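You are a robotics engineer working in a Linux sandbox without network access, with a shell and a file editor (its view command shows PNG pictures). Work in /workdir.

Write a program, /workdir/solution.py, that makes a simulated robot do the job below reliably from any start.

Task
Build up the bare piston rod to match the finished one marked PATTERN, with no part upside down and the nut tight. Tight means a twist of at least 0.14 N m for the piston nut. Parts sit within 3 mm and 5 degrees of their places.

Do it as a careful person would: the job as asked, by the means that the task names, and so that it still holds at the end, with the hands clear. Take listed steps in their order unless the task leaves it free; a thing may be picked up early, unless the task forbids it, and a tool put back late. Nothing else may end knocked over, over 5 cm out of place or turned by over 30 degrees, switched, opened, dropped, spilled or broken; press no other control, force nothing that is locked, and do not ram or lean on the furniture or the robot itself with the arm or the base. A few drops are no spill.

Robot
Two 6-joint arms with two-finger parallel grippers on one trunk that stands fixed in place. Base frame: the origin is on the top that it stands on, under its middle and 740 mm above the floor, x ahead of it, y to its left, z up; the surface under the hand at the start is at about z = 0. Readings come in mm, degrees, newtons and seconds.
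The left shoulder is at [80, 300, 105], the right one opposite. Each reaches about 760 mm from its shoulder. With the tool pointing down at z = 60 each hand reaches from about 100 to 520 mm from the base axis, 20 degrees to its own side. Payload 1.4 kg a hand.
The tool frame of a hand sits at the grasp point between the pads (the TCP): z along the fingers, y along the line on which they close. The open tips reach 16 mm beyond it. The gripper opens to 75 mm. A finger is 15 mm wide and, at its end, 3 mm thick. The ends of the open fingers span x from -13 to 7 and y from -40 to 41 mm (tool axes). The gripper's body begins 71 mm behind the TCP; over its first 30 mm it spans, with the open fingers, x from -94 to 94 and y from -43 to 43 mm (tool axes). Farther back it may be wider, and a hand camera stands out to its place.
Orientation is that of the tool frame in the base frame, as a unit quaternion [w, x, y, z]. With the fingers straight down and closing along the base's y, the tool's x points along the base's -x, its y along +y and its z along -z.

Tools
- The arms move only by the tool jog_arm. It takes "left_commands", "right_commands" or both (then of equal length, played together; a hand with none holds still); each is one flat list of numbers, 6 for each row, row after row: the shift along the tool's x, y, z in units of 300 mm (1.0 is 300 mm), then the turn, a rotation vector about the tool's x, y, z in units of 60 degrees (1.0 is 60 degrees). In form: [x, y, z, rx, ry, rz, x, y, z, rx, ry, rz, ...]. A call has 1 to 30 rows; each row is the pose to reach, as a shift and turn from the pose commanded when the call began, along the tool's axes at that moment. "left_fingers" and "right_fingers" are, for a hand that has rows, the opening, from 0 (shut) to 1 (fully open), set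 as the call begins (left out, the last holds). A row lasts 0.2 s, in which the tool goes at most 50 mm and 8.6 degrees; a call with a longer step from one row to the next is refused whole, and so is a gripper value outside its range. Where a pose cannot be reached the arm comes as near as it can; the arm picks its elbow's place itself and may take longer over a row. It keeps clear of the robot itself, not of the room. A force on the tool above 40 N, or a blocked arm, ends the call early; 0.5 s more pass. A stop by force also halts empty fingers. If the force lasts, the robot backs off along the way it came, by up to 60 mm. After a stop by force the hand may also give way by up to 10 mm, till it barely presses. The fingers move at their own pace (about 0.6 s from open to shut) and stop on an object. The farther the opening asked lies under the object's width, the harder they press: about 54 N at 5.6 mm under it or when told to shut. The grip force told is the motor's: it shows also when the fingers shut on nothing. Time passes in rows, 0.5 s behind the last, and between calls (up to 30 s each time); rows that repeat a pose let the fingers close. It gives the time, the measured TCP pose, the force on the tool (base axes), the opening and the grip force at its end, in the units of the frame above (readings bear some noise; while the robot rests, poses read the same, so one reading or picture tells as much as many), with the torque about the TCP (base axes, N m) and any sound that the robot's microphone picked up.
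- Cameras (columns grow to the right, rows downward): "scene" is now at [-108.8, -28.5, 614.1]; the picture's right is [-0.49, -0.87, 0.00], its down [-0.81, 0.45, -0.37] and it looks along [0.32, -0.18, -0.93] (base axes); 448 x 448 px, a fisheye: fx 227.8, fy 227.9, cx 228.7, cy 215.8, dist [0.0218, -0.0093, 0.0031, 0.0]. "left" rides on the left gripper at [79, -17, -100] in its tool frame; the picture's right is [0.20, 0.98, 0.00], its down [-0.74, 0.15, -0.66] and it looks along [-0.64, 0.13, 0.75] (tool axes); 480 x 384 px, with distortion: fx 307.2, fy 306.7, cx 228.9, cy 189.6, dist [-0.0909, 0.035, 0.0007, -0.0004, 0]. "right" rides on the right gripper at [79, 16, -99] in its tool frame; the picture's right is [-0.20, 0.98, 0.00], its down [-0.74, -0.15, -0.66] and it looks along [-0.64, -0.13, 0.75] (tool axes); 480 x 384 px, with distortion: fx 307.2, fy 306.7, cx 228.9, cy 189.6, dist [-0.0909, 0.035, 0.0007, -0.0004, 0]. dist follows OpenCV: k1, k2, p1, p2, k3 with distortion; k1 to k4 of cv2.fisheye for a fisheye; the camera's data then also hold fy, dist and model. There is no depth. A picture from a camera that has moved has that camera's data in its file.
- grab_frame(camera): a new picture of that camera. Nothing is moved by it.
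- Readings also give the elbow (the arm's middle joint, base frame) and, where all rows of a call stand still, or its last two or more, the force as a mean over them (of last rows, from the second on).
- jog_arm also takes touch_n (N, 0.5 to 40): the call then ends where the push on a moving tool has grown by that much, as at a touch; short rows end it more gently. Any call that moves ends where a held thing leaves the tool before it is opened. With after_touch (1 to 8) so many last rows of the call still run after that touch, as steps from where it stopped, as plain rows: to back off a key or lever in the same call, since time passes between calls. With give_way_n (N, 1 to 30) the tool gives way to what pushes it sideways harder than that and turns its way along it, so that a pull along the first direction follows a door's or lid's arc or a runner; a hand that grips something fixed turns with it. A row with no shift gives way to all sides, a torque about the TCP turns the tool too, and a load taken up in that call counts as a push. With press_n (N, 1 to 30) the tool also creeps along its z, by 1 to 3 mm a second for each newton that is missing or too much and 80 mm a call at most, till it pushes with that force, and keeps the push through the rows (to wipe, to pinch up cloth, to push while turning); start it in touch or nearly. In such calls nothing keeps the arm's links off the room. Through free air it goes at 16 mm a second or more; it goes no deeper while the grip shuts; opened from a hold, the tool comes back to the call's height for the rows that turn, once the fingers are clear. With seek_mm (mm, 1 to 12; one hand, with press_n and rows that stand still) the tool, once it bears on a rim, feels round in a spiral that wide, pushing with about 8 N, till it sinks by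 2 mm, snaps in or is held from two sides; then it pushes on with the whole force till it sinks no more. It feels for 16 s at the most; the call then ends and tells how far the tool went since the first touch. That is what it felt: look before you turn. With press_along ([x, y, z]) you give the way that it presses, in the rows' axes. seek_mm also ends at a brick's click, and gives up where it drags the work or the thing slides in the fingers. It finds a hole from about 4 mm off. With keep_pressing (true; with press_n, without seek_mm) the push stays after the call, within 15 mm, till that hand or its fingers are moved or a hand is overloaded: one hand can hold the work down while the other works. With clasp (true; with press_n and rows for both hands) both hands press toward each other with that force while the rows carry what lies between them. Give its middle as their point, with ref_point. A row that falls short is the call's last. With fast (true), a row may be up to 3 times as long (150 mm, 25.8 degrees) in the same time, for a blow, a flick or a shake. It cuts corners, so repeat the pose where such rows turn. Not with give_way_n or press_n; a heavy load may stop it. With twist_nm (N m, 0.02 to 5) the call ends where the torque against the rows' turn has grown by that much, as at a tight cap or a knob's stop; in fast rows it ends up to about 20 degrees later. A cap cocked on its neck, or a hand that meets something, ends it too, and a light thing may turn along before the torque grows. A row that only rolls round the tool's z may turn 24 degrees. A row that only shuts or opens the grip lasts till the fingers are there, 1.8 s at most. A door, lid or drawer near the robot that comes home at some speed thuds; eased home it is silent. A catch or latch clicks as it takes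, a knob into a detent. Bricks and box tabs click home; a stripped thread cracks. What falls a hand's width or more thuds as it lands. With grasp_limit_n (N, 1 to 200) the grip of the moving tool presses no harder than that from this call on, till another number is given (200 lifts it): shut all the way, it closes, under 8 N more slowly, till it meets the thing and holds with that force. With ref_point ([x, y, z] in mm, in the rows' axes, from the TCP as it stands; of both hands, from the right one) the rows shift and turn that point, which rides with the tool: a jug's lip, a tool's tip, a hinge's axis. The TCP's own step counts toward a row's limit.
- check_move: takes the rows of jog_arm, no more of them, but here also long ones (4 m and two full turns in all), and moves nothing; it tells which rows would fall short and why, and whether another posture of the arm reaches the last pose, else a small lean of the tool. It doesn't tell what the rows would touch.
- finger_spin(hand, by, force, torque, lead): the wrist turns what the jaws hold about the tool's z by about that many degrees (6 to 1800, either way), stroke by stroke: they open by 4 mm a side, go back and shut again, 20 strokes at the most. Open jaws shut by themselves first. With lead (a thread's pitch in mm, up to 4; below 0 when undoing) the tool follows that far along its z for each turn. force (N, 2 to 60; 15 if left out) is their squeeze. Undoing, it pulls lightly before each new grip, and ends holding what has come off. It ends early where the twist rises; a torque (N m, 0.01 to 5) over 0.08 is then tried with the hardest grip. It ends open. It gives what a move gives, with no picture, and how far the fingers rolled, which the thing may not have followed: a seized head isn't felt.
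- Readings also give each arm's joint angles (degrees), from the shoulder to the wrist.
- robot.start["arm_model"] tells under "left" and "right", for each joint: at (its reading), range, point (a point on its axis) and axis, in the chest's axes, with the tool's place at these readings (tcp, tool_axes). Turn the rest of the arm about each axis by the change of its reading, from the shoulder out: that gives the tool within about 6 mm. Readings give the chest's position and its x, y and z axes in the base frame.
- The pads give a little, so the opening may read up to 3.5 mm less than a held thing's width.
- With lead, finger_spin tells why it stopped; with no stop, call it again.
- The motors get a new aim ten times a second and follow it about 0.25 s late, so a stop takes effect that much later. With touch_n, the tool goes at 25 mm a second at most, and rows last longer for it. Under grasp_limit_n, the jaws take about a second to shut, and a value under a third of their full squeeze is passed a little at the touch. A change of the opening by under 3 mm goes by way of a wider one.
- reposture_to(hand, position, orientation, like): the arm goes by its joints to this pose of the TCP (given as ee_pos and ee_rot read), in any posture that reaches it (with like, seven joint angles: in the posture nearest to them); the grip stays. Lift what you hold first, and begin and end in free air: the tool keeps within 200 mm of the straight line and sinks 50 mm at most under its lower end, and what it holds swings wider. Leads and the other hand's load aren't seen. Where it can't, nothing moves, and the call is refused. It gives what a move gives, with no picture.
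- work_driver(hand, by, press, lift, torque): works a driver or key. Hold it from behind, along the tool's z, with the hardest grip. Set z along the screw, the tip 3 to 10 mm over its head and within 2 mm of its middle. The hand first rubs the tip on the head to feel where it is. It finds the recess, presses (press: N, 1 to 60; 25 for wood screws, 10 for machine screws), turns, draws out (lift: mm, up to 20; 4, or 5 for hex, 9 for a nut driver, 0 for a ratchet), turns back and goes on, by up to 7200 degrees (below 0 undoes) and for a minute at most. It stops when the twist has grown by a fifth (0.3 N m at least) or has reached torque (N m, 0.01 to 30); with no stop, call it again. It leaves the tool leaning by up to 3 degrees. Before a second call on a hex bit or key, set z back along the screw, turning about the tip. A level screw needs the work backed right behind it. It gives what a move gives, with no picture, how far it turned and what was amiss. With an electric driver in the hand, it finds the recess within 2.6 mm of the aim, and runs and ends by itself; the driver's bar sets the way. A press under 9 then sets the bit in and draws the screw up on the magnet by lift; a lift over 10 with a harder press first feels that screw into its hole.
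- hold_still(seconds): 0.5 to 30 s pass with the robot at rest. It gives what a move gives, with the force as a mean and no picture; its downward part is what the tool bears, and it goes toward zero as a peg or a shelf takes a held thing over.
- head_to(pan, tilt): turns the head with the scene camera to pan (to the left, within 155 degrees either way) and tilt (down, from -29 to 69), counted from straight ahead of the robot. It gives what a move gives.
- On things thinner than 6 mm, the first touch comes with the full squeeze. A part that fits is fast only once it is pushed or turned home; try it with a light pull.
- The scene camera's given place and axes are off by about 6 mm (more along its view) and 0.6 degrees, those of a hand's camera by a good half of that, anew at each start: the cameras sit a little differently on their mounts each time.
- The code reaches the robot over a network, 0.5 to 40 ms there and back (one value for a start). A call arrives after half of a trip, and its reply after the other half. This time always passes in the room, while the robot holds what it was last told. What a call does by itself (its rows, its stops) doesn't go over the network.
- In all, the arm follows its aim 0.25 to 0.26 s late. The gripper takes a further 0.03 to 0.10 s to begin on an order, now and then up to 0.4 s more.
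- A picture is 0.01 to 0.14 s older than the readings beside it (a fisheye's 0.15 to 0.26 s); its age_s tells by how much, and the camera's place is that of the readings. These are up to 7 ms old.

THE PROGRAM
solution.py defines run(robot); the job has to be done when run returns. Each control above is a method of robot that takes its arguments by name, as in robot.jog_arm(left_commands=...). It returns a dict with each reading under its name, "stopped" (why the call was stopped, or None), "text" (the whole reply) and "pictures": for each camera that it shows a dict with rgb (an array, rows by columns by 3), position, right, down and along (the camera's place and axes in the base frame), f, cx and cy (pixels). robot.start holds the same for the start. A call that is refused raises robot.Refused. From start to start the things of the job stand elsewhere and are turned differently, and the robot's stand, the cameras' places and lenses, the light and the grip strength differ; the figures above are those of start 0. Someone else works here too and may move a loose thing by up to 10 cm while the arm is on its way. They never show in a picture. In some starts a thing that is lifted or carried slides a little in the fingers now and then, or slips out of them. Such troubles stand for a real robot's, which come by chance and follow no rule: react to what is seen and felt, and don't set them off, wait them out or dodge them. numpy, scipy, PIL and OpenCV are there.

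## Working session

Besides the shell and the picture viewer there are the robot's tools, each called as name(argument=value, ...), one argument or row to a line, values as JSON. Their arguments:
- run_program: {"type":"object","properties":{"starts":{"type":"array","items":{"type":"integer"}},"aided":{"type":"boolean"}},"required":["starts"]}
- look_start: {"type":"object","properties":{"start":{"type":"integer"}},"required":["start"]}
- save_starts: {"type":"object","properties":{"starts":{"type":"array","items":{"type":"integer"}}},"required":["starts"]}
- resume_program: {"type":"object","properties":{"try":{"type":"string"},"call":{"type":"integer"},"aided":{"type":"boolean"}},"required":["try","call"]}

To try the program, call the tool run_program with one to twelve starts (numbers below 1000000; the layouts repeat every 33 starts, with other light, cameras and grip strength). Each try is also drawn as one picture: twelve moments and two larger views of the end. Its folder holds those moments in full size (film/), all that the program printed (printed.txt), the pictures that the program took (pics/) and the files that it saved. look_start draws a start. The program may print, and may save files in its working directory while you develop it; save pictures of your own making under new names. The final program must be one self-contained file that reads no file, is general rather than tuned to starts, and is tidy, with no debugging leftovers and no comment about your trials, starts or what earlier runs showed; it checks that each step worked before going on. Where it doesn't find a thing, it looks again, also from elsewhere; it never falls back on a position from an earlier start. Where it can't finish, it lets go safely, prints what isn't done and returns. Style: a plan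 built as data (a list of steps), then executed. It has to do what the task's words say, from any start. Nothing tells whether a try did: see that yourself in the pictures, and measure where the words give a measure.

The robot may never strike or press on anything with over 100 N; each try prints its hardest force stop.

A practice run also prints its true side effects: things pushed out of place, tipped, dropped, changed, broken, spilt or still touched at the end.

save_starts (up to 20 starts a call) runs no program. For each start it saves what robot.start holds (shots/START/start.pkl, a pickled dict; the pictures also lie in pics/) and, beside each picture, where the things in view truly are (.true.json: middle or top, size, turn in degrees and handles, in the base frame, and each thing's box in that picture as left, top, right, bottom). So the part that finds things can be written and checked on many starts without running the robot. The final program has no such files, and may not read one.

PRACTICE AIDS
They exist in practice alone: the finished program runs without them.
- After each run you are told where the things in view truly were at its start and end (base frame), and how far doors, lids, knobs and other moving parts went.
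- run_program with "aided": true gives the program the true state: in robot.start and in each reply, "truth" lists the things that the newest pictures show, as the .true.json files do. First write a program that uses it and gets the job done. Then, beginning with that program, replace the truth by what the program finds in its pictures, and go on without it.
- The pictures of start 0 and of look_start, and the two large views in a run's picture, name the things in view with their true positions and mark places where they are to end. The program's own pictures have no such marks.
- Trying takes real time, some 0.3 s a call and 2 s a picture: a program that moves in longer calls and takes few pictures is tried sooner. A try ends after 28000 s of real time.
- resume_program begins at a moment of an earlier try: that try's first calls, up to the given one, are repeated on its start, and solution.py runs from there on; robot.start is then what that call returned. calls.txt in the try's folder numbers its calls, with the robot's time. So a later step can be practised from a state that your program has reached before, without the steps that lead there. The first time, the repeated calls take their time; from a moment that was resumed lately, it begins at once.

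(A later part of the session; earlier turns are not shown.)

run_program(
  starts=[23,2,5,12,18,21,24,28,31,27],
  aided=true,
)

```text
start 23: the program ran to its end; ended at 106 s after 77 calls; force stops 0; side effects: none; picture: runs/008_start23/film.png
truly, at the start (base frame, mm): cylinder gland middle [121.0, 166.0, 18.0], turned -18.0 degrees; stop tube middle [285.0, 139.0, 15.0], turned 26.0 degrees; banded piston middle [392.0, 68.0, 13.0], turned -23.0 degrees; cushion ring middle [197.0, -53.0, 6.0], turned -12.0 degrees; piston nut middle [418.0, -275.0, 9.0], turned -169.0 degrees
truly, at the end (base frame, mm): cylinder gland middle [121.0, 166.0, 18.0], turned -18.0 degrees; stop tube middle [338.0, 109.0, 15.0], turned 22.0 degrees; banded piston middle [392.0, 68.0, 13.0], turned -23.0 degrees; cushion ring middle [197.0, -53.0, 6.0], turned -12.0 degrees
[ 2.82855544e+02  4.25869370e+01 -1.08092834e-03 -4.78989359e-03
 -3.93714913e-03  4.55401653e+01] [336. 321.   0.   0.   0.  42.]
clear [36.36225406]
4.334626197814941 [0.8, -0.7, 0.3]
clear [102.29508908]
2.5144846439361572 [0.0, 0.0, 1.6]

start 2: the program ran to its end; ended at 95 s after 77 calls; force stops 0; side effects: none; picture: runs/008_start2/film.png
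truly, at the start (base frame, mm): cylinder gland middle [418.0, 134.0, 18.0], turned -62.0 degrees; stop tube middle [355.0, -196.0, 15.0], turned 129.0 degrees; banded piston middle [446.0, -176.0, 13.0], turned 139.0 degrees; cushion ring middle [302.0, 240.0, 6.0], turned -171.0 degrees; piston nut middle [416.0, -275.0, 9.0], turned -5.0 degrees
truly, at the end (base frame, mm): cylinder gland middle [418.0, 134.0, 18.0], turned -62.0 degrees; stop tube middle [355.0, -196.0, 15.0], turned 129.0 degrees; banded piston middle [460.0, -249.0, 13.0], turned 137.0 degrees; cushion ring middle [302.0, 240.0, 6.0], turned -171.0 degrees; piston nut middle [416.0, -275.0, 9.0], turned -5.0 degrees
[ 3.79278617e+02 -2.57301846e+01 -1.69084984e-03 -2.97866699e-02
  5.65163964e-03  1.03390897e-01] [612. 135.   0.   0.   0.   0.]
clear [101.46237687]
3.420974016189575 [0.1, 0.1, -1.2]
clear [102.57280563]
2.911536931991577 [0.4, -0.3, 0.8]

start 5: the program ran to its end; ended at 92 s after 78 calls; force stops 0; side effects: none; picture: runs/008_start5/film.png
truly, at the start (base frame, mm): cylinder gland middle [225.0, 100.0, 18.0], turned -90.0 degrees; stop tube middle [202.0, -211.0, 15.0], turned -54.0 degrees; cushion ring middle [313.0, 144.0, 6.0], turned -42.0 degrees
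truly, at the end (base frame, mm): cylinder gland middle [225.0, 100.0, 18.0], turned -90.0 degrees; stop tube middle [202.0, -211.0, 15.0], turned -54.0 degrees; banded piston middle [229.0, -399.0, 13.0], turned -30.0 degrees; piston nut middle [137.0, -105.0, 9.0], turned 32.0 degrees
[ 2.28656622e+02 -6.43611476e+01 -1.58104647e-03  5.39827405e-02
 -1.36841373e-02 -5.79179409e-01] [465.  96.   0.   0.   0.   0.]
clear [98.25834664]
3.445427179336548 [-0.4, 0.3, -0.2]
clear [103.18370324]
2.8043642044067383 [-0.1, -1.3, 1.4]

start 12: the program ran to its end; ended at 92 s after 73 calls; force stops 0; side effects: none; picture: runs/008_start12/film.png
truly, at the start (base frame, mm): cylinder gland middle [297.0, 157.0, 18.0], turned -59.0 degrees; stop tube middle [259.0, -207.0, 15.0], turned -66.0 degrees; banded piston middle [514.0, 194.0, 13.0], turned 51.0 degrees; cushion ring middle [367.0, -46.0, 6.0], turned -21.0 degrees
truly, at the end (base frame, mm): cylinder gland middle [297.0, 157.0, 18.0], turned -59.0 degrees; stop tube middle [259.0, -207.0, 15.0], turned -66.0 degrees; banded piston middle [514.0, 194.0, 13.0], turned 51.0 degrees; cushion ring middle [367.0, -46.0, 6.0], turned -21.0 degrees; piston nut middle [448.0, -92.0, 9.0], turned -10.0 degrees
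[ 3.95010603e+02  7.18015189e+01  1.38758773e-03 -2.95752142e-02
 -5.64271641e-03  3.41959164e-01] [636. 237.   0.   0.   0.   6.]
clear [101.62245967]
3.748073101043701 [1.1, -0.9, 1.8]
clear [102.95883882]
3.2032864093780518 [1.0, 0.0, 1.2]

start 18: the program ran to its end; ended at 100 s after 79 calls; force stops 0; side effects: none; picture: runs/008_start18/film.png
truly, at the start (base frame, mm): cylinder gland middle [246.0, 2.0, 18.0], turned -92.0 degrees; stop tube middle [158.0, -523.0, 15.0], turned -110.0 degrees; banded piston middle [143.0, -128.0, 13.0], turned -169.0 degrees; cushion ring middle [360.0, -100.0, 6.0], turned -148.0 degrees
truly, at the end (base frame, mm): cylinder gland middle [258.0, 56.0, 18.0], turned -100.0 degrees; stop tube middle [158.0, -523.0, 15.0], turned -110.0 degrees; banded piston middle [143.0, -128.0, 13.0], turned -169.0 degrees; cushion ring middle [360.0, -100.0, 6.0], turned -148.0 degrees; piston nut middle [254.0, -407.0, 9.0], turned -105.0 degrees
[ 2.83502390e+02 -1.75057066e+02  2.37217759e-03  1.62037609e-02
  4.43453432e-03  1.76413361e-02] [522. -12.   0.   0.   0.   0.]
clear [101.18430038]
3.5875515937805176 [0.2, 0.4, 2.2]
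clear [93.18678529]
3.134319305419922 [0.7, 0.2, 1.8]

start 21: the program ran to its end; ended at 100 s after 77 calls; force stops 0; side effects: none; picture: runs/008_start21/film.png
truly, at the start (base frame, mm): cylinder gland middle [142.0, 9.0, 18.0], turned -123.0 degrees; stop tube middle [332.0, -28.0, 15.0], turned 56.0 degrees; banded piston middle [219.0, -473.0, 13.0], turned 18.0 degrees; piston nut middle [167.0, -106.0, 9.0], turned -69.0 degrees
truly, at the end (base frame, mm): cylinder gland middle [142.0, 9.0, 18.0], turned -123.0 degrees; stop tube middle [415.0, -52.0, 15.0], turned 44.0 degrees; banded piston middle [219.0, -473.0, 13.0], turned 18.0 degrees; cushion ring middle [343.0, -202.0, 6.0], turned -149.0 degrees; piston nut middle [167.0, -106.0, 9.0], turned -69.0 degrees
[ 2.80368236e+02 -1.19337332e+02  7.09963281e-05  3.64445671e-02
 -1.56841454e-02 -4.07296997e-01] [519.  39.   0.   0.   0.   0.]
clear [101.46237687]
4.167366027832031 [0.1, 0.2, 1.0]
clear [102.73497093]
2.9970386028289795 [0.9, -0.2, 1.9]
the right arm finds no clear way
piston nut [ 69.   4. 106.  81.  94. -43.] [ 1.753e+02 -1.227e+02  6.000e+01 -1.000e-01 -2.650e+01  8.400e+00] [0.2, -0.4, -1.1]

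start 24: the program ran to its end; ended at 98 s after 75 calls; force stops 0; side effects: none; picture: runs/008_start24/film.png
truly, at the start (base frame, mm): cylinder gland middle [190.0, 172.0, 18.0], turned -63.0 degrees; stop tube middle [178.0, -86.0, 15.0], turned 106.0 degrees; banded piston middle [374.0, -29.0, 13.0], turned -18.0 degrees; cushion ring middle [227.0, 84.0, 6.0], turned -21.0 degrees; piston nut middle [77.0, 63.0, 9.0], turned -159.0 degrees
truly, at the end (base frame, mm): cylinder gland middle [190.0, 172.0, 18.0], turned -63.0 degrees; stop tube middle [178.0, -86.0, 15.0], turned 106.0 degrees; banded piston middle [374.0, -29.0, 13.0], turned -18.0 degrees; cushion ring middle [227.0, 84.0, 6.0], turned -21.0 degrees; piston nut middle [77.0, 63.0, 9.0], turned -159.0 degrees
[ 2.84955310e+02  3.31002992e+01  5.00317870e-04  2.47948558e-02
  1.91383289e-03 -5.72203213e-01] [525. 198.   0.   0.   0.   6.]
clear [41.09593572]
4.005152702331543 [0.8, -0.6, 1.9]
clear [102.90525935]
3.246103286743164 [0.9, 0.5, 0.9]

start 28: the program ran to its end; ended at 109 s after 77 calls; force stops 0; side effects: none; picture: runs/008_start28/film.png
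truly, at the start (base frame, mm): cylinder gland middle [423.0, 203.0, 18.0], turned -66.0 degrees; stop tube middle [361.0, -161.0, 15.0], turned -145.0 degrees; banded piston middle [202.0, -110.0, 13.0], turned -105.0 degrees; cushion ring middle [497.0, 227.0, 6.0], turned -94.0 degrees; piston nut middle [278.0, -126.0, 9.0], turned -46.0 degrees
truly, at the end (base frame, mm): cylinder gland middle [423.0, 203.0, 18.0], turned -66.0 degrees; stop tube middle [361.0, -161.0, 15.0], turned -145.0 degrees; banded piston middle [202.0, -110.0, 13.0], turned -105.0 degrees; cushion ring middle [497.0, 227.0, 6.0], turned -94.0 degrees
[ 3.78320968e+02  7.58162651e+01 -1.80367873e-03  7.28575906e-03
 -4.42072859e-04 -1.55241625e+00] [612. 231.   0.   0.   0.   0.]
clear [96.01691296]
3.486764907836914 [0.8, 0.3, 0.6]
clear [101.79547979]
2.8012239933013916 [1.2, -0.3, 1.0]

start 31: the program ran to its end; ended at 93 s after 77 calls; force stops 0; side effects: none; picture: runs/008_start31/film.png
truly, at the start (base frame, mm): cylinder gland middle [169.0, 161.0, 18.0], turned -77.0 degrees; stop tube middle [150.0, 67.0, 15.0], turned 98.0 degrees; banded piston middle [313.0, 99.0, 13.0], turned 66.0 degrees; cushion ring middle [94.0, 39.0, 6.0], turned 21.0 degrees; piston nut middle [379.0, -272.0, 9.0], turned -20.0 degrees
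truly, at the end (base frame, mm): cylinder gland middle [169.0, 161.0, 18.0], turned -77.0 degrees; stop tube middle [150.0, 67.0, 15.0], turned 98.0 degrees; banded piston middle [313.0, 99.0, 13.0], turned 66.0 degrees; cushion ring middle [94.0, 39.0, 6.0], turned 21.0 degrees
[ 2.31324752e+02 -1.86727614e+01 -8.45662091e-04  5.22651735e-02
 -2.61876912e-03 -9.56171192e-02] [468. 141.   0.   0.   0.   0.]
clear [78.44912337]
3.8172965049743652 [1.4, 0.5, 0.6]
clear [102.07008879]
3.064401626586914 [1.3, -0.5, 0.8]

start 27: the program ran to its end; ended at 95 s after 79 calls; force stops 0; side effects: none; picture: runs/008_start27/film.png
truly, at the start (base frame, mm): cylinder gland middle [283.0, 23.0, 18.0], turned -92.0 degrees; stop tube middle [325.0, -79.0, 15.0], turned 49.0 degrees; banded piston middle [269.0, -369.0, 13.0], turned 166.0 degrees; cushion ring middle [430.0, 100.0, 6.0], turned 93.0 degrees; piston nut middle [149.0, -149.0, 9.0], turned -54.0 degrees
truly, at the end (base frame, mm): cylinder gland middle [283.0, 23.0, 18.0], turned -92.0 degrees; stop tube middle [325.0, -79.0, 15.0], turned 49.0 degrees; banded piston middle [179.0, -381.0, 13.0], turned 168.0 degrees; piston nut middle [149.0, -149.0, 9.0], turned -54.0 degrees
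[ 3.15900581e+02 -1.64906275e+02 -2.14072916e-03  1.73907194e-02
 -1.38451479e-02 -6.34495548e-01] [549.  -9.   0.   0.   0.  -6.]
clear [100.85674133]
4.020394563674927 [0.8, -0.3, 0.8]
clear [97.21107852]
2.738126754760742 [1.4, 0.3, 1.3]
```

```bash
cd /workdir && ls -la . src dev runs runs/* | head -150 && wc -l src/*.py dev/*.py
```

```text
.:
total 72
drwxr-xr-x  8 agent agent  4096 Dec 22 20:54 .
drwxr-xr-x 22 root  root   4096 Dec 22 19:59 ..
drwxr-xr-x  2 agent agent  4096 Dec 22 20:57 dev
drwxr-xr-x  2 agent agent  4096 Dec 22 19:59 pics
drwxr-xr-x 18 agent agent  4096 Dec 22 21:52 runs
drwxr-xr-x 35 agent agent  4096 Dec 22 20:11 shots
-rw-r--r--  1 agent agent 33827 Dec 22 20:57 solution.py
drwxr-xr-x  2 agent agent  4096 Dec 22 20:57 src
drwxr-xr-x  3 agent agent  4096 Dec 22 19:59 start0

dev:
total 3400
drwxr-xr-x 2 agent agent    4096 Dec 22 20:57 .
drwxr-xr-x 8 agent agent    4096 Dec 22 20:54 ..
-rw-r--r-- 1 agent agent    2923 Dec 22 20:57 collect1.py
-rw-r--r-- 1 agent agent     247 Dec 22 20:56 env.py
-rw-r--r-- 1 agent agent    8722 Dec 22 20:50 geo.py
-rw-r--r-- 1 agent agent    1184 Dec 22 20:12 kin.py
-rw-r--r-- 1 agent agent    2190 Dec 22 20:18 lib0.py
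-rw-r--r-- 1 agent agent 2006887 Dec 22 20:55 m.png
-rw-r--r-- 1 agent agent     705 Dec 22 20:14 mont.py
-rw-r--r-- 1 agent agent    4714 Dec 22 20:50 poses6.pkl
-rw-r--r-- 1 agent agent    3566 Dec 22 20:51 poses6b.pkl
-rw-r--r-- 1 agent agent     580 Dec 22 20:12 t1.py
-rw-r--r-- 1 agent agent     420 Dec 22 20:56 t10.py
-rw-r--r-- 1 agent agent    1514 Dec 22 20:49 t2.py
-rw-r--r-- 1 agent agent    1446 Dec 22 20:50 t3.py
-rw-r--r-- 1 agent agent    2016 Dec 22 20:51 t4.py
-rw-r--r-- 1 agent agent    1165 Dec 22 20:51 t5.py
-rw-r--r-- 1 agent agent     644 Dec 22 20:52 t6.py
-rw-r--r-- 1 agent agent    1036 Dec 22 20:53 t7.py
-rw-r--r-- 1 agent agent    1012 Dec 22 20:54 t8.py
-rw-r--r-- 1 agent agent     894 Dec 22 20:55 t9.py
-rw-r--r-- 1 agent agent 1376569 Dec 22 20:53 z.png

runs:
total 72
drwxr-xr-x 18 agent agent 4096 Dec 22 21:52 .
drwxr-xr-x  8 agent agent 4096 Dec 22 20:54 ..
drwxr-xr-x  3 agent agent 4096 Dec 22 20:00 001_start0
drwxr-xr-x  4 agent agent 4096 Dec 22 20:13 004_start1
drwxr-xr-x  4 agent agent 4096 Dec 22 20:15 005_start1
drwxr-xr-x  4 agent agent 4096 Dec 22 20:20 006_start1
drwxr-xr-x  4 agent agent 4096 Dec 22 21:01 007_start0
drwxr-xr-x  4 agent agent 4096 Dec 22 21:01 007_start6
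drwxr-xr-x  4 agent agent 4096 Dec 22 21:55 008_start12
drwxr-xr-x  4 agent agent 4096 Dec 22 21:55 008_start18
drwxr-xr-x  4 agent agent 4096 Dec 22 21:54 008_start2
drwxr-xr-x  4 agent agent 4096 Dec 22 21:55 008_start21
drwxr-xr-x  4 agent agent 4096 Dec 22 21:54 008_start23
drwxr-xr-x  4 agent agent 4096 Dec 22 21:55 008_start24
drwxr-xr-x  4 agent agent 4096 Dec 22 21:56 008_start27
drwxr-xr-x  4 agent agent 4096 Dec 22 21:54 008_start28
drwxr-xr-x  4 agent agent 4096 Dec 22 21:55 008_start31
drwxr-xr-x  4 agent agent 4096 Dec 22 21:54 008_start5

runs/001_start0:
total 12
drwxr-xr-x  3 agent agent 4096 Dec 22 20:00 .
drwxr-xr-x 18 agent agent 4096 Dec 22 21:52 ..
drwxr-xr-x  2 agent agent 4096 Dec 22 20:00 pics

runs/004_start1:
total 880
drwxr-xr-x  4 agent agent   4096 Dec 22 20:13 .
drwxr-xr-x 18 agent agent   4096 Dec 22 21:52 ..
-rw-r--r--  1 agent agent    212 Jan  1  1970 calls.txt
drwxr-xr-x  2 agent agent   4096 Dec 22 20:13 film
-rw-r--r--  1 agent agent 868873 Jan  1  1970 film.png
drwxr-xr-x  2 agent agent   4096 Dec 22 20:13 pics
-rw-r--r--  1 agent agent   3968 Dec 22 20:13 printed.txt
-rw-r--r--  1 agent agent   2186 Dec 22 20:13 solution.py

runs/005_start1:
total 908
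drwxr-xr-x  4 agent agent   4096 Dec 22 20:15 .
drwxr-xr-x 18 agent agent   4096 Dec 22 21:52 ..
-rw-r--r--  1 agent agent    558 Jan  1  1970 calls.txt
drwxr-xr-x  2 agent agent   4096 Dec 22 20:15 film
-rw-r--r--  1 agent agent 898340 Jan  1  1970 film.png
drwxr-xr-x  2 agent agent   4096 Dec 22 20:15 pics
-rw-r--r--  1 agent agent   2377 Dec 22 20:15 printed.txt
-rw-r--r--  1 agent agent   2413 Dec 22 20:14 solution.py

runs/006_start1:
total 22440
drwxr-xr-x  4 agent agent     4096 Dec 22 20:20 .
drwxr-xr-x 18 agent agent     4096 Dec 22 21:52 ..
-rw-r--r--  1 agent agent     1454 Jan  1  1970 calls.txt
drwxr-xr-x  2 agent agent     4096 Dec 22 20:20 film
-rw-r--r--  1 agent agent  1167139 Jan  1  1970 film.png
-rw-r--r--  1 agent agent 21776422 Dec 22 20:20 log.pkl
drwxr-xr-x  2 agent agent     4096 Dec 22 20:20 pics
-rw-r--r--  1 agent agent     6078 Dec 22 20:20 printed.txt
-rw-r--r--  1 agent agent     3317 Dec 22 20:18 solution.py

runs/007_start0:
total 17564
drwxr-xr-x  4 agent agent     4096 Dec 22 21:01 .
drwxr-xr-x 18 agent agent     4096 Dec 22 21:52 ..
-rw-r--r--  1 agent agent     1093 Jan  1  1970 calls.txt
drwxr-xr-x  2 agent agent     4096 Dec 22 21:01 film
-rw-r--r--  1 agent agent  1136490 Jan  1  1970 film.png
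-rw-r--r--  1 agent agent 16783500 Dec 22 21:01 log.pkl
drwxr-xr-x  2 agent agent     4096 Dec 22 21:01 pics
-rw-r--r--  1 agent agent      243 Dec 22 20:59 printed.txt
-rw-r--r--  1 agent agent    33827 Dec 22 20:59 solution.py

runs/007_start6:
total 17620
drwxr-xr-x  4 agent agent     4096 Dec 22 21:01 .
drwxr-xr-x 18 agent agent     4096 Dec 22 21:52 ..
-rw-r--r--  1 agent agent     1093 Jan  1  1970 calls.txt
drwxr-xr-x  2 agent agent     4096 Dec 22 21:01 film
-rw-r--r--  1 agent agent  1194335 Jan  1  1970 film.png
-rw-r--r--  1 agent agent 16783502 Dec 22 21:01 log.pkl
drwxr-xr-x  2 agent agent     4096 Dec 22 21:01 pics
-rw-r--r--  1 agent agent      241 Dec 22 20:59 printed.txt
-rw-r--r--  1 agent agent    33827 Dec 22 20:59 solution.py

runs/008_start12:
total 21876
drwxr-xr-x  4 agent agent     4096 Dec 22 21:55 .
drwxr-xr-x 18 agent agent     4096 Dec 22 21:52 ..
-rw-r--r--  1 agent agent     1405 Jan  1  1970 calls.txt
drwxr-xr-x  2 agent agent     4096 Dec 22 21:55 film
-rw-r--r--  1 agent agent  1090969 Jan  1  1970 film.png
-rw-r--r--  1 agent agent 21245246 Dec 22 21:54 log.pkl
drwxr-xr-x  2 agent agent     4096 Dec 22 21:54 pics
-rw-r--r--  1 agent agent      243 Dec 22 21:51 printed.txt
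-rw-r--r--  1 agent agent    33827 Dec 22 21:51 solution.py

runs/008_start18:
total 23548
drwxr-xr-x  4 agent agent     4096 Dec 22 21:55 .
drwxr-xr-x 18 agent agent     4096 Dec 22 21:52 ..
-rw-r--r--  1 agent agent     1523 Jan  1  1970 calls.txt
drwxr-xr-x  2 agent agent     4096 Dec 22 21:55 film
-rw-r--r--  1 agent agent  1135171 Jan  1  1970 film.png
-rw-r--r--  1 agent agent 22911758 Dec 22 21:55 log.pkl
drwxr-xr-x  2 agent agent     4096 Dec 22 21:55 pics
-rw-r--r--  1 agent agent      241 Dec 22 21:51 printed.txt
-rw-r--r--  1 agent agent    33827 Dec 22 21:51 solution.py

runs/008_start2:
total 23008
drwxr-xr-x  4 agent agent     4096 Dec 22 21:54 .
   96 src/p1_geometry.py
  227 src/p2_vision.py
   69 src/p2b_stand.py
   57 src/p3_arm.py
  214 src/p4_motion.py
   44 dev/collect1.py
    5 dev/env.py
  143 dev/geo.py
   25 dev/kin.py
   39 dev/lib0.py
   14 dev/mont.py
   15 dev/t1.py
    8 dev/t10.py
   18 dev/t2.py
   26 dev/t3.py
   35 dev/t4.py
   22 dev/t5.py
   12 dev/t6.py
   19 dev/t7.py
   15 dev/t8.py
   18 dev/t9.py
 1121 total
```

```bash
cd /workdir && cat src/p1_geometry.py src/p2_vision.py
```

```text
"""Build up the bare piston rod to match the one marked PATTERN.

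Lengths are in mm and angles in degrees. A pose is a 4 x 4 matrix in the base
frame. The arms' readings are some degrees off, so each arm is first calibrated
on the rod's stand, and all poses here are true ones unless they are named read.
"""
import itertools
from dataclasses import dataclass, field

import cv2
import numpy as np
from scipy.optimize import least_squares
from scipy.sparse.csgraph import dijkstra
from scipy.spatial.transform import Rotation

UP = np.array([0.0, 0.0, 1.0])
SIDES = ("left", "right")


class Trouble(Exception):
    """A step did not work out; it may be tried again."""


# ------------------------------------------------------------------ geometry

def unit(v):
    v = np.asarray(v, float)
    return v / np.maximum(np.linalg.norm(v, axis=-1, keepdims=True), 1e-12)


def angle(a, b):
    return float(np.degrees(np.arccos(np.clip(unit(a) @ unit(b), -1, 1))))


def wrap(a, period=360.0):
    return (a + period / 2) % period - period / 2


def shift(x=0.0, y=0.0, z=0.0):
    """Translations; the arguments may be arrays."""
    x, y, z = np.broadcast_arrays(x, y, z)
    T = np.tile(np.eye(4), x.shape + (1, 1))
    T[..., 0, 3], T[..., 1, 3], T[..., 2, 3] = x, y, z
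    return T


def turn(axis, degrees):
    """Rotations about "x", "y" or "z"; the angle may be an array."""
    a = np.radians(np.asarray(degrees, float))
    i, j = {"x": (1, 2), "y": (2, 0), "z": (0, 1)}[axis]
    T = np.tile(np.eye(4), a.shape + (1, 1))
    T[..., i, i] = T[..., j, j] = np.cos(a)
    T[..., j, i], T[..., i, j] = np.sin(a), -np.sin(a)
    return T


def inv(T):
    return np.linalg.inv(T)


def apply(T, points):
    return np.asarray(points, float) @ T[:3, :3].T + T[:3, 3]


def to_pose(x):
    """The pose of a shift and a rotation vector."""
    T = shift(*x[:3])
    T[:3, :3] = Rotation.from_rotvec(x[3:6], degrees=True).as_matrix()
    return T


def to_vector(T):
    return np.concatenate([T[..., :3, 3], Rotation.from_matrix(T[..., :3, :3]).as_rotvec(degrees=True)], -1)


def swing(a, b):
    """The least rotation that takes direction a to direction b."""
    return to_pose(np.r_[0, 0, 0, unit(np.cross(a, b) + 1e-9 * np.cross(a, [0.6, 0.8, 0])) * angle(a, b)])


def heading(T):
    return float(np.degrees(np.arctan2(T[1, 0], T[0, 0])))


def aim(azimuth, pitch):
    """A hand that closes level and points `pitch` ahead of straight down, its camera underneath."""
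    return turn("z", azimuth) @ turn("y", 180.0 - np.asarray(pitch))


def line_of(a, b, step=8.0):
    """Poses on the straight way from a to b, without a."""
    x = to_vector(inv(a) @ b)
    n = max(1, int(np.ceil(max(np.linalg.norm(x[:3]), 2 * np.linalg.norm(x[3:])) / step)))
    return np.array([a @ to_pose(x * (k + 1) / n) for k in range(n)])


# ------------------------------------------------------- cameras and outlines

class View:
    """A picture with its camera's lens and pose."""

    def __init__(self, picture, pose=None):
        self.rgb = np.ascontiguousarray(picture["rgb"])
        self.size = np.array(self.rgb.shape[1::-1])
        self.given_pose = shift(*picture["position"])
        axes = np.array([picture["right"], picture["down"], picture["along"]]).T
        self.given_pose[:3, :3] = Rotation.from_matrix(axes).as_matrix()
        self.pose = self.given_pose if pose is None else pose
        self.focal = np.array([picture["f"], picture["fy"]])
        self.centre = np.array([picture["cx"], picture["cy"]])
        self.k = np.array(picture["dist"], float)
        self.fisheye = picture["model"] == "fisheye"
        self.blocked = np.zeros(self.rgb.shape[:2], np.uint8)
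        smooth = cv2.GaussianBlur(self.rgb.astype(np.float32), (0, 0), 0.6)
        r, g, b = cv2.split(smooth)
        opponent = np.dstack([(r + g + b) / 3, r - b, g - (r + b) / 2])
        self.gradient = [cv2.Sobel(opponent, cv2.CV_32F, i, 1 - i, scale=1 / 8) for i in (1, 0)]
        self._strokes = None

    def project(self, points, frame=np.eye(4)):
        """Pixels of points that are given in `frame`."""
        x, y, z = np.moveaxis(apply(inv(self.pose) @ frame, points), -1, 0)
        k = self.k
        if self.fisheye:
            r = np.maximum(np.hypot(x, y), 1e-9)
            t = np.arctan2(r, z)
            gain = t * np.polyval([k[3], k[2], k[1], k[0], 1], t * t) / r
            return np.stack([x * gain, y * gain], -1) * self.focal + self.centre
        x, y = (np.clip(c / np.maximum(z, 1e-3), -3, 3) for c in (x, y))
        r2 = x * x + y * y
        gain = np.polyval([k[4], k[1], k[0], 1], r2)
        return np.stack([x * gain + 2 * k[2] * x * y + k[3] * (r2 + 2 * x * x),
                         y * gain + 2 * k[3] * x * y + k[2] * (r2 + 2 * y * y)], -1) * self.focal + self.centre

    def rays(self, pixels):
        """Directions, in the base frame, in which these pixels look."""
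        matrix = np.array([[self.focal[0], 0, self.centre[0]], [0, self.focal[1], self.centre[1]], [0, 0, 1]])
        undistort = cv2.fisheye.undistortPoints if self.fisheye else cv2.undistortPoints
        flat = undistort(np.reshape(pixels, (-1, 1, 2)).astype(float), matrix, self.k).reshape(-1, 2)
        return unit(np.c_[flat, np.ones(len(flat))]) @ self.pose[:3, :3].T

    def at_height(self, pixels, z):
        rays = self.rays(pixels)
        return self.pose[:3, 3] + rays * (z - self.pose[2, 3]) / np.minimum(rays[:, 2:], -1e-3)

    def shows(self, pixels):
        inside = np.all((pixels > 3) & (pixels < self.size - 4), -1)
        u, v = np.moveaxis(np.clip(np.round(pixels), 0, self.size - 1).astype(int), -1, 0)
        return inside & (self.blocked[v, u] == 0)

    def strokes(self):
        """For each of eight directions, how much each pixel looks like an edge across it."""
        if self._strokes is None:
            gx, gy = self.gradient
            maps = []
            for a in np.arange(8) * np.pi / 8:
                across = np.linalg.norm(gx * np.cos(a) + gy * np.sin(a), axis=2)
                along = np.linalg.norm(gy * np.cos(a) - gx * np.sin(a), axis=2)
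                edge = np.clip((across - 1.2 * along) / 12, 0, 1).astype(np.float32)
                maps.append(cv2.GaussianBlur(edge, (0, 0), 1.2) - 0.7 * cv2.GaussianBlur(edge, (0, 0), 5))
            self._strokes = np.array(maps) * (self.blocked == 0)
        return self._strokes


def sample(image, pixels, how=cv2.INTER_CUBIC):
    grid = pixels.reshape(len(pixels), -1, 2).astype(np.float32)
    return cv2.remap(image, grid[..., 0], grid[..., 1], how).reshape(pixels.shape[:-1] + image.shape[2:])


def polygon(radius, corners):
    t = np.linspace(0, 2 * np.pi, corners, endpoint=False)
    return radius * np.c_[np.cos(t), np.sin(t)]


class Shape:
    """Upright prisms and cylinders, with points along the edges that a camera sees on them."""

    def __init__(self, step):
        self.step = step
        self.points, self.tangents = np.zeros((0, 3)), np.zeros((0, 3))
        self.solids, self.barrels = [], []

    def _add(self, points, tangents):
        self.points = np.r_[self.points, points]
        self.tangents = np.r_[self.tangents, np.broadcast_to(tangents, points.shape)]
        return self

    def _spaced(self, a, b):
        n = max(2, round(float(np.linalg.norm(np.subtract(b, a))) / self.step))
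        return np.linspace(a, b, n + 1)[1:-1]

    def line(self, a, b):
        return self._add(self._spaced(a, b), unit(np.subtract(b, a)))

    def circle(self, radius, z, x=0.0, y=0.0):
        ring = polygon(1, max(10, round(2 * np.pi * radius / self.step)))
        return self._add(np.c_[radius * ring, 0 * ring[:, 0]] + [x, y, z], np.c_[-ring[:, 1], ring[:, 0], 0 * ring[:, 0]])

    def solid(self, outline, z0, z1):
        outline = np.array(outline, float)
        side = np.roll(outline, -1, 0) - outline
        normals = unit(np.c_[side[:, 1], -side[:, 0], 0 * side[:, 0]])
        self.solids.append((np.r_[normals, [UP, -UP]], np.r_[(normals[:, :2] * outline).sum(1), z1, -z0]))
        return self

    def prism(self, outline, z0, z1):
        for a, b in zip(outline, np.roll(outline, -1, 0)):
            self.line([*a, z0], [*b, z0]).line([*a, z1], [*b, z1]).line([*a, z0], [*a, z1])
        return self.solid(outline, z0, z1)

    def box(self, x0, x1, y0, y1, z0, z1):
        return self.prism([(x0, y0), (x1, y0), (x1, y1), (x0, y1)], z0, z1)

    def cylinder(self, radius, z0, z1, rims=(True, True)):
        for z in itertools.compress((z0, z1), rims):
            self.circle(radius, z)
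        self.barrels.append((radius, self._spaced(z0, z1)))
        return self.solid(polygon(radius, 24), z0, z1)

    def hides(self, eye, points, margin=0.25):
        hidden = np.zeros(len(points), bool)
        for normals, limits in self.solids:
            rate = (points - eye) @ normals.T
            t = (limits - margin - normals @ eye) / np.where(np.abs(rate) < 1e-9, 1e-9, rate)
            hidden |= np.where(rate < 0, t, 0).max(1).clip(0) < np.where(rate >= 0, t, 1).min(1).clip(None, 1)
        return hidden

    def edges(self, eye):
        points, tangents = [self.points], [self.tangents]
        for radius, heights in self.barrels:
            half = np.arccos(min(radius / max(np.hypot(*eye[:2]), 1e-6), 1))
            for a in np.arctan2(eye[1], eye[0]) + np.array([-half, half]):
                points.append(np.outer(heights, UP) + [radius * np.cos(a), radius * np.sin(a), 0])
                tangents.append(np.tile(UP, (len(heights), 1)))
        points, tangents = np.vstack(points), np.vstack(tangents)
        seen = ~self.hides(eye, points)
        return points[seen], tangents[seen]


def outline_in(view, shape, pose, screens=()):
    """The shape's visible edge points, their pixels and the edges' normals in the picture."""
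    eye = view.pose[:3, 3]
    points, tangents = shape.edges(apply(inv(pose), eye))
    for screen, where in screens:
        seen = ~screen.hides(apply(inv(where), eye), apply(inv(where) @ pose, points), margin=-0.7)
        points, tangents = points[seen], tangents[seen]
    pixels = view.project(points, pose)
    along = unit(view.project(points + 0.1 * tangents, pose) - pixels)
    return points, pixels, np.c_[-along[:, 1], along[:, 0]]


def nearest_edges(view, pixels, normals, reach):
    """How far along each normal the likeliest edge lies, and how distinct it is (0 to 1)."""
    steps = np.arange(-reach - 0.25, reach + 0.26, 0.25)
    along = np.c_[normals[:, 1], -normals[:, 0]]
    grid = (pixels[:, None, None] + steps[:, None, None] * normals[:, None, None]
            + np.array([-1.0, 0, 1])[:, None] * along[:, None, None])
    gx, gy = (sample(g, grid).mean(2) for g in view.gradient)
    strength, skew = (np.linalg.norm(gx * d[:, 0, None, None] + gy * d[:, 1, None, None], axis=2) for d in (normals, along))
    before, here, after = strength[:, :-2], strength[:, 1:-1], strength[:, 2:]
    peak = (here >= before) & (here > after) & (skew[:, 1:-1] < 0.6 * here)
    score = peak * np.minimum(here, 25) * np.exp(-(steps[1:-1] / reach) ** 2)
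    best = np.arange(len(pixels)), score.argmax(1)
    a, b, c = before[best], here[best], after[best]
    offsets = steps[1:-1][best[1]] + 0.25 * np.clip(0.5 * (a - c) / np.minimum(a - 2 * b + c, -1e-6), -1, 1)
    return offsets, np.clip((b - 1.5) / 6, 0, 1) * (score[best] > 0)


def best_shift(view, pixels, normals, reach):
    """The shift in the picture that lays an outline best on its edges, and the score."""
    maps = np.pad(view.strokes(), ((0, 0), (2 * reach,) * 2, (2 * reach,) * 2))
    directions = np.round(np.arctan2(normals[:, 1], normals[:, 0]) * 8 / np.pi).astype(int) % 8
    total = np.zeros((2 * reach + 1,) * 2, np.float32)
    for (u, v), d in zip(np.round(pixels).astype(int) + reach, directions):
        if 0 <= u < view.size[0] + 2 * reach and 0 <= v < view.size[1] + 2 * reach:
            total += maps[d, v:v + 2 * reach + 1, u:u + 2 * reach + 1]
    row, column = np.unravel_index(total.argmax(), total.shape)
    return np.array([column, row], float) - reach, float(total.max()) / max(len(pixels), 1)


@dataclass
class Fit:
    pose: np.ndarray
    quality: float = 0.0                # share of the visible outline that lies on an edge
    seen: float = 0.0                   # share of the outline that the pictures could show
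    covariance: np.ndarray = None       # of the pose, in the shape's own frame


def fit_edges(views, shape, pose, spread, reaches=(4, 3, 2, 1.5, 1.5), screens=(), prior=None):
    """Refine a pose on the pictures' edges; `spread` is how far it may lie from `prior`, per axis."""
    prior = pose if prior is None else prior
    stiffness = np.diag(np.array(spread, float) ** -2)
    nudges = [to_pose(0.01 * e) for e in np.eye(6)]
    for reach in reaches:
        slopes, offsets, weights, count = [], [], [], 0
        for view in views:
            points, pixels, normals = outline_in(view, shape, pose, screens)
            count += len(points)
            shown = view.shows(pixels)
            if shown.any():
                points, pixels, normals = points[shown], pixels[shown], normals[shown]
                slopes.append(np.stack([((view.project(points, pose @ n) - pixels) * normals).sum(1) / 0.01
                                        for n in nudges], 1))
                found = nearest_edges(view, pixels, normals, reach)
                offsets.append(found[0])
                weights.append(found[1])
        if not slopes:
            return Fit(pose)
        J, offsets, weights = np.vstack(slopes), np.concatenate(offsets), np.concatenate(weights)
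        x, pull = np.zeros(6), stiffness @ to_vector(inv(pose) @ prior)
        for scale in (reach, reach / 2, reach / 3):
            w = weights / (1 + ((offsets - J @ x) / scale) ** 2) ** 2
            information = J.T @ (J * w[:, None]) + stiffness
            x = np.linalg.solve(information, J.T @ (w * offsets) + pull)
        pose = pose @ to_pose(x)
    quality = float(np.mean(weights * (np.abs(offsets - J @ x) < 0.8)))
    return Fit(pose, quality, len(weights) / count, inv(information))


def about(point, rotation):
    return shift(*point) @ rotation @ shift(*np.negative(point))
```

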